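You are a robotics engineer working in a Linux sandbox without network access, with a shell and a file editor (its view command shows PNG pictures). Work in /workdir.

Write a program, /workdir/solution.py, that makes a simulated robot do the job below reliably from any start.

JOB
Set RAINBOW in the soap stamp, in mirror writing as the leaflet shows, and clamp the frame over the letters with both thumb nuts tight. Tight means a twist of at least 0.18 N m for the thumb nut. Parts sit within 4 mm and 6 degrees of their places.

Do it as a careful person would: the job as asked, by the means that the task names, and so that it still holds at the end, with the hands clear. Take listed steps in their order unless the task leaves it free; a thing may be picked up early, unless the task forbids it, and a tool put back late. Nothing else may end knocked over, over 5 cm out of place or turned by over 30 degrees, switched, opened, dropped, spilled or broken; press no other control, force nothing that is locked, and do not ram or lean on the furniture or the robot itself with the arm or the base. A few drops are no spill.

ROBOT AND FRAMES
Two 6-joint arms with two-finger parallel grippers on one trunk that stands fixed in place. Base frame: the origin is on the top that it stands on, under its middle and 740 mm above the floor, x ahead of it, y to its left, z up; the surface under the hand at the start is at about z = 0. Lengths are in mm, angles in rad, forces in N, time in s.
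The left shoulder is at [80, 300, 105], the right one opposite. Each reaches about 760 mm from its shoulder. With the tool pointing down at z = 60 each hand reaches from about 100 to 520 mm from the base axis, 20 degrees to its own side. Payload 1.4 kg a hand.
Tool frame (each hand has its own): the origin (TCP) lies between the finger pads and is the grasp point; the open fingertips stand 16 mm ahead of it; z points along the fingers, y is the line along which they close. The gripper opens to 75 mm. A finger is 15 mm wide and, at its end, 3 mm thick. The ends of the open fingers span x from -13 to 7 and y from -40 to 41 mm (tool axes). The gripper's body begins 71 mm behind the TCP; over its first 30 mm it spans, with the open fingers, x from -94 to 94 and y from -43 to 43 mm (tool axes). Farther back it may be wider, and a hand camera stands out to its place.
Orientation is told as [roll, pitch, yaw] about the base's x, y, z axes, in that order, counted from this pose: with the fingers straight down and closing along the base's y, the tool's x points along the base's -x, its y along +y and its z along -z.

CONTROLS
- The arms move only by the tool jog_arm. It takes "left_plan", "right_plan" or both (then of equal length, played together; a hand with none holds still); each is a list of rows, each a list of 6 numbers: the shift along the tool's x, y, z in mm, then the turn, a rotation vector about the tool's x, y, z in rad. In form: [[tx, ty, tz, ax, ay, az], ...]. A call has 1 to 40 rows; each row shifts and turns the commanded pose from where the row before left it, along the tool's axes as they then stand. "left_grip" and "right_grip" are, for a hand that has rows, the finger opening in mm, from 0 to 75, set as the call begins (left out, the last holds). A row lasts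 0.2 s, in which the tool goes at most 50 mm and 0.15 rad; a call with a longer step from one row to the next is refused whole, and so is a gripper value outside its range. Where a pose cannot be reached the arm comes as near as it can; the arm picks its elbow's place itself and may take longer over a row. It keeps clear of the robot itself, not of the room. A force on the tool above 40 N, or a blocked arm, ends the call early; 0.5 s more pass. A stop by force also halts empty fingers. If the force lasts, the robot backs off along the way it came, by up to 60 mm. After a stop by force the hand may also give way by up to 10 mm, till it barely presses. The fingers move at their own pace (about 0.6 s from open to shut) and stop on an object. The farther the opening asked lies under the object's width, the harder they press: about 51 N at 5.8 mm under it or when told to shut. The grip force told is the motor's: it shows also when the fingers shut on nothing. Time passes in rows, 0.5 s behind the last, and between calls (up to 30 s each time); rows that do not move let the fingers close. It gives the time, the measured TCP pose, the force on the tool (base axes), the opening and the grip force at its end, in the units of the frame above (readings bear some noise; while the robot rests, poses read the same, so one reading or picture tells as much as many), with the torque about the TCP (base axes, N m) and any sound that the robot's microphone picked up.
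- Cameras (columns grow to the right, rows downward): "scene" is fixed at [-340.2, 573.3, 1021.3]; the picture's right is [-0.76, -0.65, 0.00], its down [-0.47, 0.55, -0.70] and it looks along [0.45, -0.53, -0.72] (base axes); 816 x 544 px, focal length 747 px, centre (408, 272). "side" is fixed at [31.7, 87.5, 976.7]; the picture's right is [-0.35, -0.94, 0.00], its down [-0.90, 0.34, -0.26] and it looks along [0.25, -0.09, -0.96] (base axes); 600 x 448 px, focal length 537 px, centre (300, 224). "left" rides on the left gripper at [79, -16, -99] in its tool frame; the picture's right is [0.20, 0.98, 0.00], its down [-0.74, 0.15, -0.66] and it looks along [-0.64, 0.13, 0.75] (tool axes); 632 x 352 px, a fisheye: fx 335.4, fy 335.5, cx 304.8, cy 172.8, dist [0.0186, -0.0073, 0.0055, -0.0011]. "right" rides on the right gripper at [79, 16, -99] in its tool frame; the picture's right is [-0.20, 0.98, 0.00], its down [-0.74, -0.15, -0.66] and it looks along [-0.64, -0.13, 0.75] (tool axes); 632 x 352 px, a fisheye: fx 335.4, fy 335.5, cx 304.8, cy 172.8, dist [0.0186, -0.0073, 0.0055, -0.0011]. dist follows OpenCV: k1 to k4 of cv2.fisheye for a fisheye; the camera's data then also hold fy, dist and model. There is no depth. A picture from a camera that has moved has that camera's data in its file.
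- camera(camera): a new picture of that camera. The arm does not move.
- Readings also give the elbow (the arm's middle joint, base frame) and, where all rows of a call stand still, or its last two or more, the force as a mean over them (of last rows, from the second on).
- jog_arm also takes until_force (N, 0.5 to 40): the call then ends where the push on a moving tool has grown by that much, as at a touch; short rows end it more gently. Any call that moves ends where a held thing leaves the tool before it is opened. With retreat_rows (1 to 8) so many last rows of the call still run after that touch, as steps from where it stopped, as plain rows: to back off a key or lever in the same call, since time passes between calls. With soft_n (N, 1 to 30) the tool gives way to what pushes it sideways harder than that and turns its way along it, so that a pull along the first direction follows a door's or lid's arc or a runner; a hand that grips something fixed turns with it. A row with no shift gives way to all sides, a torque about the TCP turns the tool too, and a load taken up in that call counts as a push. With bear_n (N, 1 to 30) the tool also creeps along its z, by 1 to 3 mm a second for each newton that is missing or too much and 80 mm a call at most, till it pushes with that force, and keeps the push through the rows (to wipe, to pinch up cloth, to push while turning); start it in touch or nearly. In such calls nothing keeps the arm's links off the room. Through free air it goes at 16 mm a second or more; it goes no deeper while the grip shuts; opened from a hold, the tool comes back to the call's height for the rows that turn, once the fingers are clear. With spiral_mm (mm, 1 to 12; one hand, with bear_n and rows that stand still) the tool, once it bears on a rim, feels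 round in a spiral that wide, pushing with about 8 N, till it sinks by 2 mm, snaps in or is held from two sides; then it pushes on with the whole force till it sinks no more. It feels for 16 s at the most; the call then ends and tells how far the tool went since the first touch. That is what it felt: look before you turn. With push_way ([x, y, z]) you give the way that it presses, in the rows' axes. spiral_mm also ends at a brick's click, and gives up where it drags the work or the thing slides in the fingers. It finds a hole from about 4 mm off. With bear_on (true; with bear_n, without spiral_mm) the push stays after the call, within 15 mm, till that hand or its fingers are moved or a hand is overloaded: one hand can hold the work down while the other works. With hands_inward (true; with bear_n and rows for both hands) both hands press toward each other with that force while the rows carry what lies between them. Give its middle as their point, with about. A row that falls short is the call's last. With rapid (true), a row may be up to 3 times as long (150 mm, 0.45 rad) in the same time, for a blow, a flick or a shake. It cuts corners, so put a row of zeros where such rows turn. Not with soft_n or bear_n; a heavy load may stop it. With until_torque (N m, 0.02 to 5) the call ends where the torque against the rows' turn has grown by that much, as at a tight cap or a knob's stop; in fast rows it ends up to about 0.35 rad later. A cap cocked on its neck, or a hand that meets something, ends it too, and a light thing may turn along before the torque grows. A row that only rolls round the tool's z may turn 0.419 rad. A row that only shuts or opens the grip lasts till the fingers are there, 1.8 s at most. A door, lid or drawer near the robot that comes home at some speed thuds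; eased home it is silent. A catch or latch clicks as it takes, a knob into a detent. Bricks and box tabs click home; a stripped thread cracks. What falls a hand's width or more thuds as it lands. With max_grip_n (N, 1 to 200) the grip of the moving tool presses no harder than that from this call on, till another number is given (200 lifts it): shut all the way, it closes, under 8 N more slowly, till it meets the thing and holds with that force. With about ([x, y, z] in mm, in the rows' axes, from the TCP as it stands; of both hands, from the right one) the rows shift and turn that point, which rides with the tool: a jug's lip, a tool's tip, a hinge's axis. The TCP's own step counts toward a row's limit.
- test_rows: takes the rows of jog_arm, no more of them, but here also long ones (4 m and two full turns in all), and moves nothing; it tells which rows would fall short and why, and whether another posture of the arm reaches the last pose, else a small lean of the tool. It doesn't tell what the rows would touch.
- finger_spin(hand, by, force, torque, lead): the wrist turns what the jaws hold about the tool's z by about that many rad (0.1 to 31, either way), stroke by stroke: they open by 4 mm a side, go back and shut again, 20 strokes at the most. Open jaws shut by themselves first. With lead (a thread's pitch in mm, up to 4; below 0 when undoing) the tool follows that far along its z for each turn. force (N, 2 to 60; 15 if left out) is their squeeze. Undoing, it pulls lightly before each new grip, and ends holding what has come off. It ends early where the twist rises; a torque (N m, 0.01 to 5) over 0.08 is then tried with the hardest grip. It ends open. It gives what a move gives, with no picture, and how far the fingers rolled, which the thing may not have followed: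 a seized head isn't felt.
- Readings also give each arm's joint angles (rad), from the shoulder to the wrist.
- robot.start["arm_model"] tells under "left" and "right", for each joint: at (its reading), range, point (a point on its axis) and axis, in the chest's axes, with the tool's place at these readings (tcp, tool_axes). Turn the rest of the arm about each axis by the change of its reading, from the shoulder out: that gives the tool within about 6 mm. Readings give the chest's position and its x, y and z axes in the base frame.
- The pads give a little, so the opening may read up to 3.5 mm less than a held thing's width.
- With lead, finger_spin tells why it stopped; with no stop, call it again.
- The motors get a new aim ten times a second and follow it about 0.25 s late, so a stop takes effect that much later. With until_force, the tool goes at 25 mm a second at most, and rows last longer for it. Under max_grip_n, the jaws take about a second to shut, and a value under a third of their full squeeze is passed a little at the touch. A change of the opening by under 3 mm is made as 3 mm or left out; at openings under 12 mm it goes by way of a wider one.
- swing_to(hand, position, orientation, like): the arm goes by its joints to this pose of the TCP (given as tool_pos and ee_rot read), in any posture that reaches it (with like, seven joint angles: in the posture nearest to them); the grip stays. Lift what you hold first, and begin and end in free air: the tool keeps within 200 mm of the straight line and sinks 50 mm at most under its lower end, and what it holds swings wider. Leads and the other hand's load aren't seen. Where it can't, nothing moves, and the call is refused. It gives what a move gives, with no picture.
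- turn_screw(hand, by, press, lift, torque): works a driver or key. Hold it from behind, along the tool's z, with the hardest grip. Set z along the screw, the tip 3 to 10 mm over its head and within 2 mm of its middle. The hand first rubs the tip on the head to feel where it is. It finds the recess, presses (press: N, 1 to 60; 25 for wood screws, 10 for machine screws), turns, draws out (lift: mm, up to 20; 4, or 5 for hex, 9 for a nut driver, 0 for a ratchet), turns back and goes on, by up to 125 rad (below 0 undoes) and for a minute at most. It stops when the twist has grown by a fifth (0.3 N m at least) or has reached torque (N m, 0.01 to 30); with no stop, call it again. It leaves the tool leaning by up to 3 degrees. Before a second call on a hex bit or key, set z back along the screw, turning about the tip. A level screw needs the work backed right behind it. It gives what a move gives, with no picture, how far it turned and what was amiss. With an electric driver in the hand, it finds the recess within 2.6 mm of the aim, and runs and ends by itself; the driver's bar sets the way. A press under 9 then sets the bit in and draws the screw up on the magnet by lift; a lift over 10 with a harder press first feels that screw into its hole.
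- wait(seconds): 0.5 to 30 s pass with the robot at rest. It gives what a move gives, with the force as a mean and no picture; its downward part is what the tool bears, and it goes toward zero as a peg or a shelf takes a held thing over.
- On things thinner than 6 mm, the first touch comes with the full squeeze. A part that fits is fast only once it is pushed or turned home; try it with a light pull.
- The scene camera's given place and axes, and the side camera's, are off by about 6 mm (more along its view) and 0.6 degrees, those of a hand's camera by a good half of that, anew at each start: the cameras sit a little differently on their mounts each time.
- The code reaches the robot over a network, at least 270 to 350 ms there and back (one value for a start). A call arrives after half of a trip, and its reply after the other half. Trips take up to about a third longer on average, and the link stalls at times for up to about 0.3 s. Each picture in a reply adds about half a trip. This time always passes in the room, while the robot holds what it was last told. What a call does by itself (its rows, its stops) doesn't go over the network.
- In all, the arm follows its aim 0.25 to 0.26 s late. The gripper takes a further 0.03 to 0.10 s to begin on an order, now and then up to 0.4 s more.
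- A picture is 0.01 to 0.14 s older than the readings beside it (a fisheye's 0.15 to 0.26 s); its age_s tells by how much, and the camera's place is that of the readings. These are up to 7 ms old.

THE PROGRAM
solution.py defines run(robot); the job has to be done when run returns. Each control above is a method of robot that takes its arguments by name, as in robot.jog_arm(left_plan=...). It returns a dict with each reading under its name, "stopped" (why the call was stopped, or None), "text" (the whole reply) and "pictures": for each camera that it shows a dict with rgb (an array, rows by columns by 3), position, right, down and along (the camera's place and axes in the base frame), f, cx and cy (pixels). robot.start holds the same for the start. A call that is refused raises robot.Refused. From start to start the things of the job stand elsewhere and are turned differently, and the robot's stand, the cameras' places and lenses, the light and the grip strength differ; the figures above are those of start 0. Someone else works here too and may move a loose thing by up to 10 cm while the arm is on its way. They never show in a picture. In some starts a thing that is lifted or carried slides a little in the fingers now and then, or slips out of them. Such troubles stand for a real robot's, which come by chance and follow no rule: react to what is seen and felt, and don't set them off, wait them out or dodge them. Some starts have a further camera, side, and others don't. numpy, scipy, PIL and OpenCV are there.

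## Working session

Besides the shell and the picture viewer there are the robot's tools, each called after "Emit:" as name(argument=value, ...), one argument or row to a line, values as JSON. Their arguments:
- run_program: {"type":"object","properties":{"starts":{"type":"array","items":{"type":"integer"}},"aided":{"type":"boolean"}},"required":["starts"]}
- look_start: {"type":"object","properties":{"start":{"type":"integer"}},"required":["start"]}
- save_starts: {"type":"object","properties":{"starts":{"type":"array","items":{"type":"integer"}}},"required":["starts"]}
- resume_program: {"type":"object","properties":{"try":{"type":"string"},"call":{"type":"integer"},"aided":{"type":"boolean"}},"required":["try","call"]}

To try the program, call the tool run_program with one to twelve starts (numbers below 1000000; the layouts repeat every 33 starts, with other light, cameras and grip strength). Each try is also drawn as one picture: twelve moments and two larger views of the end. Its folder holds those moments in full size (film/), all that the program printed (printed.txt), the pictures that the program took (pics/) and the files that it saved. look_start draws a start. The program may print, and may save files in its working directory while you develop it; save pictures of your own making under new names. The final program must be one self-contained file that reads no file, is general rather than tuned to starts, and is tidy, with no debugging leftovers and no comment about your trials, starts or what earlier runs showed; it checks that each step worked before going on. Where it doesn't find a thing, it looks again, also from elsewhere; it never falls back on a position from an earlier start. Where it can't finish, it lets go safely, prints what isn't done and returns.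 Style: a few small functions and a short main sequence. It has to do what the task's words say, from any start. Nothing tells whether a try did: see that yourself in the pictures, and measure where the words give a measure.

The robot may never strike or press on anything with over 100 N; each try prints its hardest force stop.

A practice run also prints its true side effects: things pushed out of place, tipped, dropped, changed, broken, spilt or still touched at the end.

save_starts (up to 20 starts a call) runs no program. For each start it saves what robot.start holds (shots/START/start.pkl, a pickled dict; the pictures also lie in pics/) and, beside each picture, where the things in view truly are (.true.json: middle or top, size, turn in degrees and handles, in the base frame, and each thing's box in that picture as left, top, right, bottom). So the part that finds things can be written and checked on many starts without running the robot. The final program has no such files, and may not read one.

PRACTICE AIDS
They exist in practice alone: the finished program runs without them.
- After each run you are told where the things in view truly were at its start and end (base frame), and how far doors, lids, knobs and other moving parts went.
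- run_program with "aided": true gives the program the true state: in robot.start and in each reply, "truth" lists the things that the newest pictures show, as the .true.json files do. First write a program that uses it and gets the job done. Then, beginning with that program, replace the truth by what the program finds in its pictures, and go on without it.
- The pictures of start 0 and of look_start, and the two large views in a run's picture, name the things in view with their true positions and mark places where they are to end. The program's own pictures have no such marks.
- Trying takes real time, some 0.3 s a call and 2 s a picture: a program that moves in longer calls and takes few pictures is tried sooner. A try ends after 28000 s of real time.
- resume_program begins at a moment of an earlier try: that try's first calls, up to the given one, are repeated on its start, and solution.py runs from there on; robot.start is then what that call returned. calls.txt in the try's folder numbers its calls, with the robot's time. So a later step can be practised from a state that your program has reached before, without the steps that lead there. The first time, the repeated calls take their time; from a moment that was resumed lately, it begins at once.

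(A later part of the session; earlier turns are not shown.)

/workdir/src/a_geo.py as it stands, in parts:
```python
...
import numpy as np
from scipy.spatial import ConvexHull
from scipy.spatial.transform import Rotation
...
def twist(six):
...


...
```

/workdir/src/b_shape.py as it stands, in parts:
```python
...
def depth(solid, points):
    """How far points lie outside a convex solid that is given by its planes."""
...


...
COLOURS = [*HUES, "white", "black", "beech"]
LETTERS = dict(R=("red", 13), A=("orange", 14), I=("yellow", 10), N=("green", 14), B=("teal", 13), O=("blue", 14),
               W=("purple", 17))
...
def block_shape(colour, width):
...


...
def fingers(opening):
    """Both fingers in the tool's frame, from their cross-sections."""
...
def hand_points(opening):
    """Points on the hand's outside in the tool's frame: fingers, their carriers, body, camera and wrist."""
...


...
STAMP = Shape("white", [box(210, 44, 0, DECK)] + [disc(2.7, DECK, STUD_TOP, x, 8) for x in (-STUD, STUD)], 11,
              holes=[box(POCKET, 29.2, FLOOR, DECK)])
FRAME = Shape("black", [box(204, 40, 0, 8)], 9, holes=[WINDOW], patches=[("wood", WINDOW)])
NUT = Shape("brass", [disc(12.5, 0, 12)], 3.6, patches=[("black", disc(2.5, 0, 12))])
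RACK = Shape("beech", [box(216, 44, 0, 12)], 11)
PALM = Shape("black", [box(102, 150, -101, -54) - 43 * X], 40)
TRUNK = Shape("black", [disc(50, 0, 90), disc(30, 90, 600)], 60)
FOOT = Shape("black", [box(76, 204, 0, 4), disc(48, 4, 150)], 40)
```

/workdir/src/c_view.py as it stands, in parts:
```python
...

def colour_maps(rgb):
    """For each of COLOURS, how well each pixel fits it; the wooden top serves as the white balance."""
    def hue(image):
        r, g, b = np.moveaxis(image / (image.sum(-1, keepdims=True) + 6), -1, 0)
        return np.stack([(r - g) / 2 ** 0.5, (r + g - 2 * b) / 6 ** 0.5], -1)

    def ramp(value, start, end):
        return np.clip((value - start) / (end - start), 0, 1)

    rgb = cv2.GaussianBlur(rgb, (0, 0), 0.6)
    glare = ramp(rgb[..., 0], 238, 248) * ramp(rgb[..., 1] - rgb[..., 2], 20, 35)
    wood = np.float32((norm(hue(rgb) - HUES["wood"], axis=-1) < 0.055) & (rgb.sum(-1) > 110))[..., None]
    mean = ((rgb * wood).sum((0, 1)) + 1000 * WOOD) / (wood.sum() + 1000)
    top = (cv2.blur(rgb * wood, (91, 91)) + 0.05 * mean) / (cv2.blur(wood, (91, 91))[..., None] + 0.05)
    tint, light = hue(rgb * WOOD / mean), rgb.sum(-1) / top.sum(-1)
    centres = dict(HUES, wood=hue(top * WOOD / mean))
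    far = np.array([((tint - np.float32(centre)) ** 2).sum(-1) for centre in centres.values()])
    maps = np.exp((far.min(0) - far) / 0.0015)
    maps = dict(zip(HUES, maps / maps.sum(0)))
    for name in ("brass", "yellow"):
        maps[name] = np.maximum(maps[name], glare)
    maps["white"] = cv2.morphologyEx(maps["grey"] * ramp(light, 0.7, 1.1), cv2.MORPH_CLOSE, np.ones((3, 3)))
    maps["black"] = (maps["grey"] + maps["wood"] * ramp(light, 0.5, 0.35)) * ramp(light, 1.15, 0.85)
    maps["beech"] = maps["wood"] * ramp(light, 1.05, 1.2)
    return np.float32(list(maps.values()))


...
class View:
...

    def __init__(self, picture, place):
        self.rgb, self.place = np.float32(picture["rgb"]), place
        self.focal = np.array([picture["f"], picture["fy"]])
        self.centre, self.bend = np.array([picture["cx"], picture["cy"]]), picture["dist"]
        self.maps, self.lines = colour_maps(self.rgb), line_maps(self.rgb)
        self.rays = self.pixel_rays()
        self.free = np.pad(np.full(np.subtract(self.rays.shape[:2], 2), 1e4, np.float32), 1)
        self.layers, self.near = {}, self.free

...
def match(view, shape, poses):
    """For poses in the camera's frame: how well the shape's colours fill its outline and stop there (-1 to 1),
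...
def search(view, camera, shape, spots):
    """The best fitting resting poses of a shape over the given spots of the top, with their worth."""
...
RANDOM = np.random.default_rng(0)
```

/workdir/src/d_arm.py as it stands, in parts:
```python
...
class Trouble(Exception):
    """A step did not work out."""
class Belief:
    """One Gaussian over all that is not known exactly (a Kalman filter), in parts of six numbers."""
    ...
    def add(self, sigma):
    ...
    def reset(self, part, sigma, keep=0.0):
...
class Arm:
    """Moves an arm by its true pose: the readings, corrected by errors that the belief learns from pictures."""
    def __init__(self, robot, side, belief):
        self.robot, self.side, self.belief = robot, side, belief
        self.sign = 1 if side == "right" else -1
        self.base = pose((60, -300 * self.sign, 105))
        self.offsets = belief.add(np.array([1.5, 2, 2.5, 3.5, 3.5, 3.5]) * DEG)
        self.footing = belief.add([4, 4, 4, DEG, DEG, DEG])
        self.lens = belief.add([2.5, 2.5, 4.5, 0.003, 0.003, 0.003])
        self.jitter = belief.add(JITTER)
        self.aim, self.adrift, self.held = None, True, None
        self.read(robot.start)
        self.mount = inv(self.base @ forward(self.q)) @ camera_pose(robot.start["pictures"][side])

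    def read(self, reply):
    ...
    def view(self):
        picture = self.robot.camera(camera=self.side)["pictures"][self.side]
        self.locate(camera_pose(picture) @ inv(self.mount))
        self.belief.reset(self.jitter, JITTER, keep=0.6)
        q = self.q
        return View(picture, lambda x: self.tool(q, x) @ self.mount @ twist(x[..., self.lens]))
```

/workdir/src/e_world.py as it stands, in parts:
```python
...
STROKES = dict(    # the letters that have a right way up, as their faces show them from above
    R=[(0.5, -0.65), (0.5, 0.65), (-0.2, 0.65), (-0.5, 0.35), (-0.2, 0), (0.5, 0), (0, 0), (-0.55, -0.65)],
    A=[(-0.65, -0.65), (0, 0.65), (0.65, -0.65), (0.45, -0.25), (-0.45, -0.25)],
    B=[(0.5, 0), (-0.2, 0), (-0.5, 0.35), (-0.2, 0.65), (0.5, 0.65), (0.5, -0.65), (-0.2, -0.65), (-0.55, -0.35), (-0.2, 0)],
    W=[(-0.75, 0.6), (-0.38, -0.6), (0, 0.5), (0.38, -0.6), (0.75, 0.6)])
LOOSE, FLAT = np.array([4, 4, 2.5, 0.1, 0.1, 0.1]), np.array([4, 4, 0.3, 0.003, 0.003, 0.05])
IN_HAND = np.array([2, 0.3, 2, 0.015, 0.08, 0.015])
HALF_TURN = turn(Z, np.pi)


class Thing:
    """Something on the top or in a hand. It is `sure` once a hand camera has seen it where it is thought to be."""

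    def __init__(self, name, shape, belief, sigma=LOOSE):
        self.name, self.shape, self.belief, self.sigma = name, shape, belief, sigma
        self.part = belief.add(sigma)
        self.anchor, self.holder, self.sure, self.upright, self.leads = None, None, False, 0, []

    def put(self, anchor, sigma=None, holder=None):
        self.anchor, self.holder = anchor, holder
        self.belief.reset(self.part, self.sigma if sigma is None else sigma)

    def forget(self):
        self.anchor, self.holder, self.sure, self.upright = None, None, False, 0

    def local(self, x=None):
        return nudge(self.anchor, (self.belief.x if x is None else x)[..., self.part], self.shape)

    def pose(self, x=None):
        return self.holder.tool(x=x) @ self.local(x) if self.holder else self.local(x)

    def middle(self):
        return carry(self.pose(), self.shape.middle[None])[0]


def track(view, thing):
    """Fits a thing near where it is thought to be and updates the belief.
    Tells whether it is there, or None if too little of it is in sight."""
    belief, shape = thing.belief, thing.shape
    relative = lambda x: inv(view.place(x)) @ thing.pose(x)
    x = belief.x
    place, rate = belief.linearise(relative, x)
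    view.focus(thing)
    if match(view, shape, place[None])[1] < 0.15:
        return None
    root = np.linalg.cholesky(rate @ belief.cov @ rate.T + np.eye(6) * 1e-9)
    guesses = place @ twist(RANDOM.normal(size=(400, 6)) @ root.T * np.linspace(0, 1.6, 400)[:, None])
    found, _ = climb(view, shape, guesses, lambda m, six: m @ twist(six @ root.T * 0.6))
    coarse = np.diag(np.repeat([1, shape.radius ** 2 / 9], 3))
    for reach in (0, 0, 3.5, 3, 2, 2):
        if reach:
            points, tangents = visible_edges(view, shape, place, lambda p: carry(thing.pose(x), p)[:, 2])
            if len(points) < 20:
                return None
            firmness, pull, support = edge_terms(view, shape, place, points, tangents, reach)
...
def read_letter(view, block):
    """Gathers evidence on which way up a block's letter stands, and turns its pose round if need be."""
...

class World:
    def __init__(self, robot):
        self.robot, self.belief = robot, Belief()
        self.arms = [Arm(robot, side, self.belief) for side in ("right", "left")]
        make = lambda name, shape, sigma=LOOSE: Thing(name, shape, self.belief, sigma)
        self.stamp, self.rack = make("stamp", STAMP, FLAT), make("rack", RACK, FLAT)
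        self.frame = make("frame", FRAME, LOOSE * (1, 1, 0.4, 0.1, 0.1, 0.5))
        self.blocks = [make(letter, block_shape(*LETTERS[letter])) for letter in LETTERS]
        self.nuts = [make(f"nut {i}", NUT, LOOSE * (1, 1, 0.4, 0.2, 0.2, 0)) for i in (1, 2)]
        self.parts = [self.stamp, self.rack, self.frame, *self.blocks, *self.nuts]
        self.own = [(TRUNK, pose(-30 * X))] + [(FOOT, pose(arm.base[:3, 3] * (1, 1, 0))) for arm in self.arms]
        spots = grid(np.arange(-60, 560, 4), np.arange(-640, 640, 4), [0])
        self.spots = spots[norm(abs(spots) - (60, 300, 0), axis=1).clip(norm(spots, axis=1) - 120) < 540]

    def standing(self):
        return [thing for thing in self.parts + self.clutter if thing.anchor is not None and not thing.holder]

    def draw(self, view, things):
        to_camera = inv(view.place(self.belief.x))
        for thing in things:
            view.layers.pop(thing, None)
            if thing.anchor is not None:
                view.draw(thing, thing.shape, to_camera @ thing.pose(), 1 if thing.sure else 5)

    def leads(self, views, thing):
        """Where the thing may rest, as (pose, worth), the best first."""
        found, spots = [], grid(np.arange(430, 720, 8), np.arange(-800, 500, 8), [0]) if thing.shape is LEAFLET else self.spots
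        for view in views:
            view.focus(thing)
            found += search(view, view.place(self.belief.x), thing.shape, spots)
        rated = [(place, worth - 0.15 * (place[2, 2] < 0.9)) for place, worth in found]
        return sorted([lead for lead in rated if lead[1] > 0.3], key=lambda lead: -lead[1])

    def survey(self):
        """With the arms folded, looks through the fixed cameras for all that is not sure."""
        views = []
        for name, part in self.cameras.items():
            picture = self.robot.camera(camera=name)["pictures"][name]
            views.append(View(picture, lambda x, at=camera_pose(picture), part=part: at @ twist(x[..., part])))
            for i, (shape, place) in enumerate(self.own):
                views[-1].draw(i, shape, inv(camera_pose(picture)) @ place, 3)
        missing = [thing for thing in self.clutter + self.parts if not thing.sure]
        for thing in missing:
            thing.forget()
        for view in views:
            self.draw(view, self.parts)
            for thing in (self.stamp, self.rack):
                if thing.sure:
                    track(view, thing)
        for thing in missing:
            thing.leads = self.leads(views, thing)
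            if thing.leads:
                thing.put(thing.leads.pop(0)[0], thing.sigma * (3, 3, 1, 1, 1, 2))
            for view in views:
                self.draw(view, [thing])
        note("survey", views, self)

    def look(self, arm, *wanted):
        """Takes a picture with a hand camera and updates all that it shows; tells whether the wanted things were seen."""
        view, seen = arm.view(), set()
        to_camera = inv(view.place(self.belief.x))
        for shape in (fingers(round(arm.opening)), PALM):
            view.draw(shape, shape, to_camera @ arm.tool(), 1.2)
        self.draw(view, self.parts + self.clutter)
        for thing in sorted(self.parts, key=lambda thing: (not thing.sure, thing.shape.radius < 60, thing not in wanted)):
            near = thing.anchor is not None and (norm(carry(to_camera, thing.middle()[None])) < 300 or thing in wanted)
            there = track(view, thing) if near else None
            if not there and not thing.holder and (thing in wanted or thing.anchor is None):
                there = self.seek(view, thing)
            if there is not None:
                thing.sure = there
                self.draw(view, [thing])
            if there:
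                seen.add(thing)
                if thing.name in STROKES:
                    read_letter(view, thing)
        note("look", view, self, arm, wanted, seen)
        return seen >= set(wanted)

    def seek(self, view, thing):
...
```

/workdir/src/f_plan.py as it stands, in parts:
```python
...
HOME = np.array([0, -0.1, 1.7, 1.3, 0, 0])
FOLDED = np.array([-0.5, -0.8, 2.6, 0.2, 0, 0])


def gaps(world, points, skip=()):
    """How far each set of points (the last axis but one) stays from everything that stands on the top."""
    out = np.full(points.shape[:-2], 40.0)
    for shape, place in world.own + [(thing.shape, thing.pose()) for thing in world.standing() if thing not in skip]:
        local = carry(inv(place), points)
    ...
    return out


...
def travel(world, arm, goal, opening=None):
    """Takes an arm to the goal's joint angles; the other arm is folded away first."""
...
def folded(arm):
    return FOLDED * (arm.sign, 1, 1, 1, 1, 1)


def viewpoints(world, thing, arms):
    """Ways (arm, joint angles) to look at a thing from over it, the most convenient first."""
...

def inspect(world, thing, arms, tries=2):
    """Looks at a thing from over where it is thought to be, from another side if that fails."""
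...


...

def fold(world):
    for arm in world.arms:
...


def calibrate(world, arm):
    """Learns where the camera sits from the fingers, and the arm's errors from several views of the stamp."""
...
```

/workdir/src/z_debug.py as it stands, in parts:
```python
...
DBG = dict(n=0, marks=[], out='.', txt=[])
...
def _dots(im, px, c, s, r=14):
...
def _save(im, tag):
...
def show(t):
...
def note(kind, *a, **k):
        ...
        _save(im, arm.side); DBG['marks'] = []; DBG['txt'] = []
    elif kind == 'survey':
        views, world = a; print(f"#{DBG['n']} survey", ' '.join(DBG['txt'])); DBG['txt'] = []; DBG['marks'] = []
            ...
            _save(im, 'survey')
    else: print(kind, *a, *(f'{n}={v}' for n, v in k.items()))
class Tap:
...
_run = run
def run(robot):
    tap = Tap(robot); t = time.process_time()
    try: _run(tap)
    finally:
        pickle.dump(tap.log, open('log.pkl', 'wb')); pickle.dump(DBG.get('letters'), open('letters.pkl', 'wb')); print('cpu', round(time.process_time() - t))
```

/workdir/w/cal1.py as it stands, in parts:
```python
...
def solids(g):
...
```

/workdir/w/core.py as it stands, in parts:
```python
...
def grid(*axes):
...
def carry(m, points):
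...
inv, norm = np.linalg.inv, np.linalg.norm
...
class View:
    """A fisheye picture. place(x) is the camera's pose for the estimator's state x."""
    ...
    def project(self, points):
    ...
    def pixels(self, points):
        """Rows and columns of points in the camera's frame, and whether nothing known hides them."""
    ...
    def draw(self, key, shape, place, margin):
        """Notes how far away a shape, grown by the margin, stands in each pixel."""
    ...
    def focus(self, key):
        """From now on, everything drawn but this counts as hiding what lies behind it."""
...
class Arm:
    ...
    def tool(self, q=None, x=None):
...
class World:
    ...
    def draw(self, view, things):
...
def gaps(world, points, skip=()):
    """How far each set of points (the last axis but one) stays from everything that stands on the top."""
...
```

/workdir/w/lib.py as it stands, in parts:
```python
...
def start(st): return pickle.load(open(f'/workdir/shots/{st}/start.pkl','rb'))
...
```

View /workdir/w/a.png

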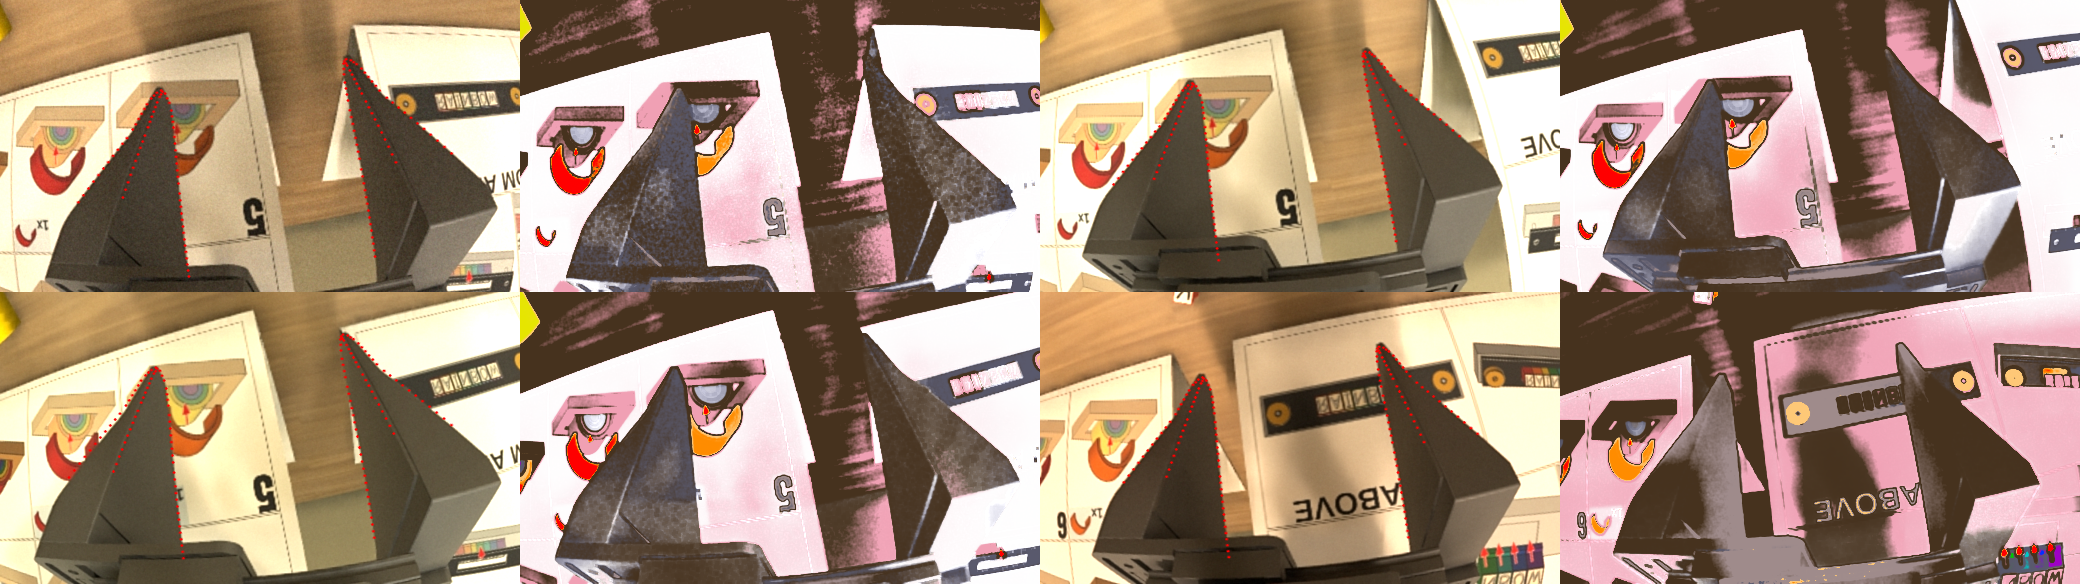

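```bash
cd /workdir/w; cat > t2.py <<'E'
from lib import *
class R:
    def __init__(s,S): s.start=S
S=start(0);w=World(R(S));arm=w.arms[0]
v=View(S['pictures']['right'],None)
tc=inv(arm.mount)
for sh in (fingers(14),PALM): v.draw(sh,sh,tc,1.2)
v.focus(None)
spots=grid(np.arange(0,470,15),np.arange(-520,60,15),[10]);spots=spots[(norm(spots[:,:2]-(60,-300),axis=1)>90)&(norm(spots[:,:2]-(60,-300),axis=1)<520)&(norm(spots[:,:2]-(-30,0),axis=1)>70)]
def cover(q):
    C=arm.tool(q)@arm.mount;P=carry(inv(C),spots);px=v.project(P)
    ok=v.pixels(P)[2]&(norm(P,axis=1)<350)&(px>15).all(1)&(px<(617,337)).all(1)
    return ok
for name,base in dict(a=[0,-.3,1.9,1.45],b=[0,-.1,1.75,1.45],c=[0,-.1,1.9,1.45],d=[0,0.2,1.5,1.45],e=[0,-.1,1.7,1.3],f=[0,-.4,2.0,1.2],g=[0,-.5,2.1,1.45],h=[0,.1,1.5,1.3],i=[0,-.3,1.8,1.45]).items():
    q=np.r_[base,0,0];T=arm.tool(q);print(name,(T[:3,3]-[60,-300,0]).round(),np.degrees(sum(base[1:]))-180,(T@arm.mount)[2,3].round())
def poses(L): return [np.r_[s,sh,el,wr,0,ro] for s,(sh,el,wr),ro in L]
near,far=(-.4,1.95,1.45),(0.1,1.55,1.3)
import itertools
C=[(s,b,r) for s in np.arange(-.8,1.9,.2) for b in (near,far) for r in (-1.5,-.8,0,.8,1.5)]
Q=poses(C);ok=[carry(arm.tool(q),hand_points(74))[:,0].max()<420 and gaps(w,carry(arm.tool(q),hand_points(74))[None])[0]>=40 if False else carry(arm.tool(q),hand_points(74))[:,0].max()<430 for q in Q]
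M=np.array([cover(q)*o for q,o in zip(Q,ok)]);n=np.zeros(len(spots))
for i in range(9):
    k=np.argmax(M@(0.25**n));n+=M[k];print(np.round(C[k][0],1),C[k][1],C[k][2],arm.tool(Q[k])[:3,3].round(),(n>0).mean().round(2),(n>1).mean().round(2))
E
OMP_NUM_THREADS=1 python t2.py
```

```text
a [167.   0. 167.] -5.247872485098924 259.0
b [209.   0. 166.] -2.3830835094447878 262.0
c [176.   0. 136.] 6.2112834175175635 244.0
d [277.   0. 152.] 0.48170546620931987 252.0
e [255.   0. 177.] -13.842239412061275 254.0
f [203.   0. 160.] -19.57181736336952 227.0
g [118.   0. 146.] -5.247872485098924 238.0
h [308.   0. 177.] -13.842239412061275 254.0
i [185.   0. 190.] -10.977450436407139 273.0
0.6 (0.1, 1.55, 1.3) 1.5 [314. -73. 172.] 0.22 0.0
-0.2 (-0.4, 1.95, 1.45) 0.8 [ 227. -302.  171.] 0.41 0.0
1.0 (0.1, 1.55, 1.3) -0.8 [255. -55. 166.] 0.57 0.02
-0.8 (-0.4, 1.95, 1.45) 0.8 [ 197. -396.  171.] 0.68 0.08
0.8 (-0.4, 1.95, 1.45) -0.8 [ 197. -204.  171.] 0.76 0.2
-0.2 (-0.4, 1.95, 1.45) -1.5 [ 239. -381.  175.] 0.83 0.31
0.6 (0.1, 1.55, 1.3) 0 [ 306. -132.  164.] 0.87 0.45
-0.6 (0.1, 1.55, 1.3) 0 [ 306. -468.  164.] 0.92 0.48
1.6 (-0.4, 1.95, 1.45) 1.5 [  11. -110.  175.] 0.94 0.57
```

```bash
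cd /workdir; python - <<'E'
import re
s=open('src/a_geo.py').read()
s=s.replace("from scipy.spatial import ConvexHull","from scipy import ndimage\nfrom scipy.spatial import ConvexHull")
open('src/a_geo.py','w').write(s)

s=open('src/c_view.py').read()
a=s.index('def colour_maps');b=s.index('    mean = (')
s=s[:a]+'''def hue(rgb):
    r, g, b = np.moveaxis(rgb / (rgb.sum(-1, keepdims=True) + 6), -1, 0)
    return np.stack([(r - g) / 2 ** 0.5, (r + g - 2 * b) / 6 ** 0.5], -1)


def ramp(value, start, end):
    return np.clip((value - start) / (end - start), 0, 1)


def colour_maps(rgb, cast):
    """For each of COLOURS, how well each pixel fits it. The wooden top, of about the hue `cast`, is the white balance."""
    rgb = cv2.GaussianBlur(rgb, (0, 0), 0.6)
    glare = ramp(rgb[..., 0], 238, 248) * ramp(rgb[..., 1] - rgb[..., 2], 20, 35)
    wood = np.float32((norm(hue(rgb) - cast, axis=-1) < 0.04) & (rgb.sum(-1) > 110))[..., None]
'''+s[b:]
s=s.replace("def __init__(self, picture, place):","def __init__(self, picture, place, cast):").replace("colour_maps(self.rgb),","colour_maps(self.rgb, cast),")
open('src/c_view.py','w').write(s)

s=open('src/d_arm.py').read()
s=s.replace("self.aim, self.adrift, self.held = None, True, None","self.aim, self.adrift, self.held, self.casts = None, True, None, []")
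s=s.replace('''        q = self.q
        return View(picture, lambda x: self.tool(q, x) @ self.mount @ twist(x[..., self.lens]))''','''        self.casts.append(np.median(hue(np.float32(picture["rgb"][:120])), axis=(0, 1)))
        q = self.q
        return View(picture, lambda x: self.tool(q, x) @ self.mount @ twist(x[..., self.lens]), np.median(self.casts, axis=0))''')
open('src/d_arm.py','w').write(s)

s=open('src/e_world.py').read()
a=s.index('class Thing');b=s.index('    def local')
s=s[:a]+'''class Thing:
    """Something on the top or in a hand. It is `sure` while the pictures show it where it is thought to be."""

    def __init__(self, name, shape, belief, sigma=LOOSE):
        self.name, self.shape, self.belief, self.sigma = name, shape, belief, sigma
        self.part = belief.add(sigma)
        self.anchor, self.holder, self.sure, self.upright = None, None, False, 0

    def put(self, anchor, sigma, holder=None):
        self.anchor, self.holder = anchor, holder
        self.belief.reset(self.part, sigma)

'''+s[b:]
s=s.replace('''    root = np.linalg.cholesky(rate @ belief.cov @ rate.T + np.eye(6) * 1e-9)
''','''    root = np.linalg.cholesky(inv(inv(rate @ belief.cov @ rate.T + np.eye(6) * 1e-9) + np.diag(FARTHEST ** -2)))
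''')
s=s.replace("HALF_TURN =","FARTHEST = np.array([14, 14, 14, 0.3, 0.3, 0.3])\nHALF_TURN =")
s=s.replace("LOOSE, FLAT = np.array([4, 4, 2.5, 0.1, 0.1, 0.1]), np.array([4, 4, 0.3, 0.003, 0.003, 0.05])","LOOSE, FLAT = np.array([40, 40, 2, 0.08, 0.08, 0.5]), np.array([40, 40, 0.3, 0.003, 0.003, 0.5])")
a=s.index('class World')
s=s[:a]+'''class World:
    def __init__(self, robot):
        self.robot, self.belief = robot, Belief()
        self.arms = [Arm(robot, side, self.belief) for side in ("right", "left")]
        make = lambda name, shape, sigma=LOOSE: Thing(name, shape, self.belief, sigma)
        self.stamp, self.rack = make("stamp", STAMP, FLAT), make("rack", RACK, FLAT * (1, 1, 5, 5, 5, 1))
        self.frame = make("frame", FRAME, LOOSE * (1, 1, 0.5, 0.15, 0.15, 1))
        self.blocks = [make(letter, block_shape(*LETTERS[letter])) for letter in LETTERS]
        self.nuts = [make(f"nut {i}", NUT, LOOSE * (1, 1, 0.5, 0.25, 0.25, 0)) for i in (1, 2)]
        self.things = [self.stamp, self.frame, *self.blocks, *self.nuts, self.rack]
        self.own = [(TRUNK, pose(-30 * X))] + [(FOOT, pose(arm.base[:3, 3] * (1, 1, 0))) for arm in self.arms]
        self.spots = np.stack(np.meshgrid(np.arange(-60, 640, 4.0), np.arange(-680, 680, 4), 0, indexing="ij"), -1)[:, :, 0]
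        self.votes, self.room = np.zeros(self.spots.shape[:2]), np.full(self.spots.shape[:2], 40.0)

    def standing(self):
        return [thing for thing in self.things if thing.anchor is not None and not thing.holder]

    def draw(self, view, things):
        to_camera = inv(view.place(self.belief.x))
        for thing in things:
            view.layers.pop(thing, None)
            if thing.sure:
                view.draw(thing, thing.shape, to_camera @ thing.pose(), 1)

    def look(self, arm, *wanted):
        """Takes a picture with a hand camera, updates all that it shows and searches it for what is missing.
        Returns the view; its `seen` holds the things that were recognised."""
        view = arm.view()
        if arm.jaws.sure is False and arm.opening > 74:
            arm.jaws.sure = track(view, arm.jaws) is True
        for i, (shape, place) in enumerate(self.own + [(fingers(round(arm.opening)), arm.tool()), (PALM, arm.tool())]):
            view.draw(i, shape, inv(view.place(self.belief.x)) @ place, 1.2)
        self.draw(view, self.things)
        for thing in sorted(self.things, key=lambda thing: (not thing.sure, thing.shape.radius < 60, thing not in wanted)):
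            there = None
            if thing.sure and (thing in wanted or norm(thing.middle() - view.place(self.belief.x)[:3, 3]) < 340):
                there = track(view, thing)
            if there is False and thing is not self.stamp:
                thing.sure = False
            if not thing.sure and not thing.holder:
                there = thing.sure = self.seek(view, thing)
            self.draw(view, [thing] * (there is not None))
            if there:
                view.seen.add(thing)
                if thing.name in STROKES:
                    read_letter(view, thing)
        note("look", view, self, arm, wanted, view.seen)
        return view

    def seek(self, view, thing):
        """Searches the top near a camera for a thing."""
        camera, spots = view.place(self.belief.x), self.spots.reshape(-1, 3)
        before = thing.anchor, self.belief.x.copy(), self.belief.cov.copy()
        view.focus(thing)
        for place, worth in search(view, camera, thing.shape, spots[norm(spots - camera[:3, 3], axis=1) < 380]):
            note("lead", thing, place, worth)
            if worth > 0.45 and match(view, thing.shape, (inv(camera) @ place)[None])[1] > 0.7:
                thing.put(place if place[0, 1] >= 0 else place @ HALF_TURN, thing.sigma)
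                if track(view, thing):
                    thing.upright = 0
                    return True
                thing.anchor, self.belief.x, self.belief.cov = before[0], before[1].copy(), before[2].copy()
        return False

    def chart(self, views):
        """Maps how far each spot of the top is from clutter, which is wherever the pictures do not show it bare."""
        for view in views:
            self.draw(view, self.things)
            view.focus(None)
            row, column, clear = view.pixels(carry(inv(view.place(self.belief.x)), self.spots))
            self.votes += clear * (view.maps[COLOURS.index("wood"), row, column] - 0.4)
        for thing in self.standing():
            local = carry(inv(thing.pose()), self.spots + Z * thing.middle()[2])
            self.votes[depth(thing.shape.solids[0], local) < (18 if thing is self.stamp else 8)] = 9
        clutter = ndimage.binary_opening(self.votes < 0, np.ones((3, 3)))
        self.room = 4 * (ndimage.distance_transform_edt(~clutter) - ndimage.distance_transform_edt(clutter))
        note("chart", self)
'''
open('src/e_world.py','w').write(s)
s=open('src/c_view.py').read()
s=s.replace("self.layers, self.near = {}, self.free","self.layers, self.near, self.seen = {}, self.free, set()")
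open('src/c_view.py','w').write(s)
s=open('src/e_world.py').read()
s=s.replace('''        self.own = [(TRUNK''','''        for arm in self.arms:
            arm.jaws = make("fingers", fingers(75))
            arm.jaws.put(np.eye(4), [0.1, 0.1, 0.1, 0, 0, 0], arm)
        self.own = [(TRUNK''').replace('''        if arm.jaws.sure is False and arm.opening > 74:
            arm.jaws.sure = track(view, arm.jaws) is True''','''        if not arm.jaws.sure and arm.opening > 74:
            arm.jaws.sure = track(view, arm.jaws)''')
open('src/e_world.py','w').write(s)

s=open('src/f_plan.py').read()
s=s.replace('''    out = np.full(points.shape[:-2], 40.0)
''','''    cells = ((points[..., :2] - world.spots[0, 0, :2]) / 4).round().astype(int).clip(0, np.subtract(world.room.shape, 1))
    room, height = world.room[cells[..., 0], cells[..., 1]], points[..., 2]
    out = np.maximum(room, np.minimum(height - 55, (height + 2 * room) / 2.3)).min(-1).clip(None, 40)
''').replace('''everything that stands on the top."""''','''everything that stands on the top.
    Clutter counts as 55 mm high, and broad clutter as a steep slope."""''')
s=s.replace('''FOLDED = np.array([-0.5, -0.8, 2.6, 0.2, 0, 0])
''','''FOLDED = np.array([-0.5, -0.8, 2.6, 0.2, 0, 0])
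NEAR, FAR = (-0.4, 1.95, 1.45, 0), (0.1, 1.55, 1.3, 0)
SWEEP = np.array([(0.6, *FAR, 1.5), (0.6, *FAR, 0), (1.0, *FAR, -0.8), (1.2, *FAR, 0.8), (1.5, *NEAR, 1.5), (1.4, *NEAR, 0),
                  (0.8, *NEAR, -0.8), (0, *NEAR, -1.5), (-0.2, *NEAR, 0.8), (-0.8, *NEAR, 0.4), (-0.3, *FAR, 0)])
''')
s=s.replace("return FOLDED * (arm.sign, 1, 1, 1, 1, 1)","return FOLDED * arm.mirror")
a=s.index('def inspect');b=s.index('def fold(')
s=s[:a]+'''def inspect(world, thing, arms, tries=3):
    """Looks at a thing from over where it is thought to be, from other sides if that fails."""
    used = []
    for arm, q in viewpoints(world, thing, arms):
        if len(used) < tries and all(arm is not other or abs(q[5] - roll) > 0.9 for other, roll in used):
            used.append((arm, q[5]))
            travel(world, arm, q, 60)
            if thing in world.look(arm, thing).seen:
                return True
    return False


def sweep(world, arm, until=None):
    """Looks over an arm's half of the top. The many views of the same things also calibrate the arm."""
    views = []
    for q in SWEEP * arm.mirror + RANDOM.normal(0, 0.1 * bool(until), SWEEP.shape) * (1, 0, 0, 0, 0, 3):
        if until and until.sure:
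            break
        travel(world, arm, q, 14 if arm.jaws.sure else 75)
        views.append(world.look(arm))
    world.chart(views)


def find(world, thing):
    """Makes sure where a thing is: looks where it was last, then all over the top."""
    if not thing.sure and thing.anchor is not None:
        inspect(world, thing, world.arms)
    for arm in world.arms * 2:
        if not thing.sure:
            sweep(world, arm, thing)
    if not thing.sure:
        raise Trouble(f"{thing.name} is nowhere to be seen")


'''+s[b:s.index('def calibrate')].rstrip()+'\n'
open('src/f_plan.py','w').write(s)
s=open('src/d_arm.py').read()
s=s.replace("        self.base = pose(","        self.mirror = np.array([self.sign, 1, 1, 1, self.sign, self.sign])\n        self.base = pose(")
open('src/d_arm.py','w').write(s)

s=open('src/z_debug.py').read()
a=s.index("    elif kind == 'survey'");b=s.index("    else: print(kind")
s=s[:a]+'''    elif kind == 'lead':
        if a[2] > .38: DBG['txt'].append(f"?{a[0].name}{a[1][:2,3].round().astype(int).tolist()}{'' if a[1][2,2]>.9 else 'L'}{a[2]:.2f}".replace(', ', ','))
    elif kind == 'chart':
        w = a[0]; im = np.stack([128 + w.room * 3, 128 + w.votes * 60, 255 * (w.room > 0)], -1).clip(0, 255).astype(np.uint8)
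        im = cv2.resize(im, None, fx=3, fy=3, interpolation=0)
        for t in w.standing(): _dots(im, (carry(t.pose(), t.shape.outline[:, 0])[:, 1::-1] - w.spots[0, 0, 1::-1]) / 4, (0, 0, 0), 3, 14)
        _save(im[::-1, ::-1], 'chart')
'''+s[b:]
open('src/z_debug.py','w').write(s)
open('src/y_main.py','w').write('''

def run(robot):
    world = World(robot)
    for arm in world.arms:
        sweep(world, arm)
    for thing in world.things:
        if thing.anchor is not None:
            print(show(thing))
    for arm in world.arms:
        x = world.belief.x
        print(np.degrees(x[arm.offsets]), x[arm.footing], x[arm.lens])
''')
E
sh w/build.sh
```

```text
(no output)
```

Emit:
run_program(
  starts=[10],
  aided=true,
)

```text
start 10: the program ran to its end; ended at 198 s after 54 calls; force stops 0; side effects: none; picture: runs/010_start10/film.png
truly, at the start (base frame, mm): red letter block middle [367.0, 99.0, 15.0], turned 170.0 degrees; orange letter block middle [381.0, -264.0, 15.0], turned -123.0 degrees; yellow letter block middle [83.0, 146.0, 15.0], turned 173.0 degrees; green letter block middle [386.0, -108.0, 15.0], turned -72.0 degrees; teal letter block middle [155.0, -110.0, 15.0], turned 76.0 degrees; blue letter block middle [418.0, 135.0, 15.0], turned -173.0 degrees; purple letter block middle [250.0, 141.0, 15.0], turned -125.0 degrees; clamp frame middle [290.0, -212.0, 4.0], turned 0.0 degrees; thumb nut middle [382.0, 8.0, 6.0], turned -34.0 degrees; thumb nut middle [151.0, 257.0, 6.0], turned -10.0 degrees; red soap arch middle [298.0, -342.0, 27.0], turned -86.0 degrees; green soap arch middle [213.0, -358.0, 17.0], turned -94.0 degrees; yellow soap arch middle [355.0, -500.0, 20.0], turned -93.0 degrees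; rainbow leaflet middle [529.0, -500.0, 133.0], turned -90.0 degrees; rainbow mould middle [240.0, -500.0, 20.0], turned -90.0 degrees; letter rack middle [315.0, -40.0, 6.0], turned -90.0 degrees
truly, at the end (base frame, mm): red letter block middle [367.0, 99.0, 15.0], turned 170.0 degrees; orange letter block middle [381.0, -264.0, 15.0], turned -123.0 degrees; yellow letter block middle [83.0, 146.0, 15.0], turned 173.0 degrees; green letter block middle [386.0, -108.0, 15.0], turned -72.0 degrees; teal letter block middle [155.0, -110.0, 15.0], turned 76.0 degrees; blue letter block middle [418.0, 135.0, 15.0], turned -173.0 degrees; purple letter block middle [250.0, 141.0, 15.0], turned -125.0 degrees; clamp frame middle [290.0, -212.0, 4.0], turned 0.0 degrees; thumb nut middle [382.0, 8.0, 6.0], turned -34.0 degrees; thumb nut middle [151.0, 257.0, 6.0], turned -10.0 degrees; yellow soap arch middle [355.0, -500.0, 20.0], turned -93.0 degrees; red soap arch middle [298.0, -342.0, 27.0], turned -86.0 degrees; rainbow mould middle [240.0, -500.0, 20.0], turned -90.0 degrees; green soap arch middle [213.0, -358.0, 17.0], turned -94.0 degrees; rainbow leaflet middle [529.0, -500.0, 133.0], turned -90.0 degrees; orange soap arch middle [300.0, -655.0, 24.0], turned -87.0 degrees
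 r [  30. -117.  176.] []: B!! 0.24/0.48/0.41/5
#5 c18 look r [  86. -162.  171.] []: B 0.71/1.00/0.51/16 [+0.29]
#6 c20 look r [ 185. -215.  175.] []: frame 0.92/1.00/0.48/17 A 0.65/1.00/0.89/28 [+1.32] B 0.58/1.00/0.54/9 [+0.24]
#7 c22 look r [ 243. -340.  178.] []: 
#8 c24 look r [ 215. -299.  173.] []: A!! 0.57/1.00/0.28/22 ?A[367,-259]0.67 A 0.58/1.00/0.93/3 [+0.66]
#9 c26 look r [ 169. -389.  179.] []: ?I[346,-478]L0.42
#10 c28 look r [ 335. -377.  170.] []: A 0.72/0.47/0.96/2 ?I[348,-472]L0.55 I 0.52/1.00/0.45/2
#12 c34 look l [298.  69. 175.] []: fingers 0.46/1.00/0.78/6 rack 0.79/0.19/1.00/5 R!! 0.43/1.00/0.38/17 ?R[350,101]0.66 R 0.63/1.00/0.87/6 [-0.60] W!! 0.34/1.00/0.44/23 ?W[235,144]0.73 W 0.74/1.00/0.83/1 [+0.61] nut 1!! 0.86/0.74/0.56/64 ?nut 1[366,14]0.78 nut 1 0.92/0.75/1.00/1 ?O[397,143]0.73 O 0.77/1.00/0.80/1 ?nut 2[45,157]0.45
#13 c36 look l [292. 131. 170.] []: stamp 0.98/0.46/0.89/9 rack!! 0.62/1.00/0.90/40 ?rack[301,-37]0.72 rack 0.59/1.00/0.87/6 R 0.72/1.00/0.85/6 [+1.05] O 0.78/1.00/0.94/4 nut 1 0.76/1.00/1.00/14
#14 c38 look l [234.  68. 167.] []: stamp 0.93/0.86/0.79/14 rack 0.52/0.72/0.91/16 nut 1!! 0.31/1.00/0.14/9 ?nut 1[364,25]0.79 nut 1 0.80/1.00/0.98/1
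#15 c40 look l [129.  10. 165.] []: stamp!! 0.68/0.99/0.55/34 B 0.69/1.00/0.48/24 [+0.37] W!! 0.43/1.00/0.24/7 ?W[235,152]0.81 W 0.84/1.00/0.89/1 [+0.45] ?nut 2[133,271]0.79 nut 2 0.73/1.00/0.97/8
#16 c42 look l [ 26. 117. 171.] []: 
#17 c44 look l [ 78. 162. 163.] []: W 0.80/1.00/0.87/17 [+1.02]
#18 c46 look l [177. 213. 166.] []: W 0.67/1.00/0.37/19 [+0.65]
#19 c48 look l [229. 344. 174.] []: nut 2 0.82/1.00/0.87/28
#20 c50 look l [215. 295. 171.] []: 
#21 c52 look l [171. 386. 169.] []: 
#22 c54 look l [329. 374. 172.] []: 
stamp:[205.3 -33.3  20.2] yaw -89.1 tilt 0.1
frame:[ 280.  -210.5    5.3] yaw 0.7 tilt 0.2
R:[353.3 100.4  14.4] yaw 169.1 tilt 1.4
A:[ 372.5 -266.2   12.4] yaw -122.0 tilt 1.9
I:[ 346.3 -491.6    4.4] yaw 56.3 tilt 94.3
N:[ 374.7 -105.4   12.7] yaw -69.4 tilt 1.9
B:[ 144.4 -105.1   13. ] yaw 65.8 tilt 3.5
O:[404.8 136.8  14.3] yaw -171.6 tilt 1.3
W:[241.4 151.3   9.5] yaw -123.7 tilt 2.7
nut 1:[367.9  19.2   6.5] yaw -155.0 tilt 1.8
nut 2:[136.6 263.7   7.8] yaw -21.7 tilt 2.2
rack:[303.1 -40.    5.2] yaw -89.4 tilt 0.5
[ 0.58  0.46 -1.68  4.41  1.4  -1.39] [ 1.47  0.8  -1.99 -0.02  0.    0.  ] [-1.93  1.49 -2.3   0.    0.01  0.  ]
[-0.77 -4.35  2.64  0.58 -1.39 -7.68] [-1.52 -0.1   1.4   0.03  0.01 -0.01] [ 0.7  -0.32 -5.52  0.   -0.    0.01]
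cpu 20
```

```bash
cd /workdir; head -7 runs/010_start10/printed.txt | cut -c1-420; d=runs/010_start10/dbg; python w/mont.py w/a.png 3 0.52 $d/000* $d/001* $d/002* $d/003* $d/005* $d/006* $d/015* $d/017* $d/023*
```

```text
#0 c8 look r [310. -81. 168.] []: fingers 0.51/1.00/0.66/1 ?stamp[483,-115]0.54 stamp!! 0.75/0.81/0.14/3 ?stamp[501,-6]0.49 stamp!! 0.67/0.75/0.11/2 ?stamp[490,-68]0.45 stamp!! 0.59/0.84/0.19/19 ?frame[291,-191]0.82 frame 0.90/0.90/1.00/1 ?rack[312,-68]0.55 ?rack[309,-129]0.49 rack!! 0.29/0.71/0.66/1 ?A[373,-266]L0.59 A 0.47/1.00/0.83/6 ?N[384,-111]0.74 N 0.77/1.00/0.85/0 ?B[154,-105]0.63
#1 c10 look r [ 298. -141.  163.] []: frame 0.95/0.33/0.72/11 A!! 0.41/1.00/0.68/33 ?A[375,-265]0.72 A 0.66/1.00/1.00/3 [+0.67] N 0.73/1.00/0.82/8 ?stamp[207,-46]0.65 ?stamp[472,-111]0.55 stamp!! 0.80/0.64/0.19/4 ?rack[304,-38]0.76 rack 0.66/0.99/0.98/1 ?nut 1[366,13]0.75 nut 1 0.68/1.00/0.97/3
#2 c12 look r [253. -53. 167.] []: rack 0.48/0.61/0.99/2 nut 1!! 0.19/1.00/0.25/5 ?nut 1[371,24]0.80 nut 1 0.75/1.00/0.98/2 ?stamp[208,-29]0.75 stamp 0.94/0.71/0.86/0 ?R[353,112]0.72 R 0.63/1.00/0.96/2 [-0.72] ?W[242,154]L0.56 W 0.59/0.81/0.41/1
#3 c14 look r [138.  -9. 162.] []: stamp 0.71/0.99/0.80/10 ?B[145,-103]0.65 B 0.70/0.75/0.68/2 [-0.33]
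#4 c16 look r [  30. -117.  176.] []: B!! 0.24/0.48/0.41/5
#5 c18 look r [  86. -162.  171.] []: B 0.71/1.00/0.51/16 [+0.29]
#6 c20 look r [ 185. -215.  175.] []: frame 0.92/1.00/0.48/17 A 0.65/1.00/0.89/28 [+1.32] B 0.58/1.00/0.54/9 [+0.24]
```

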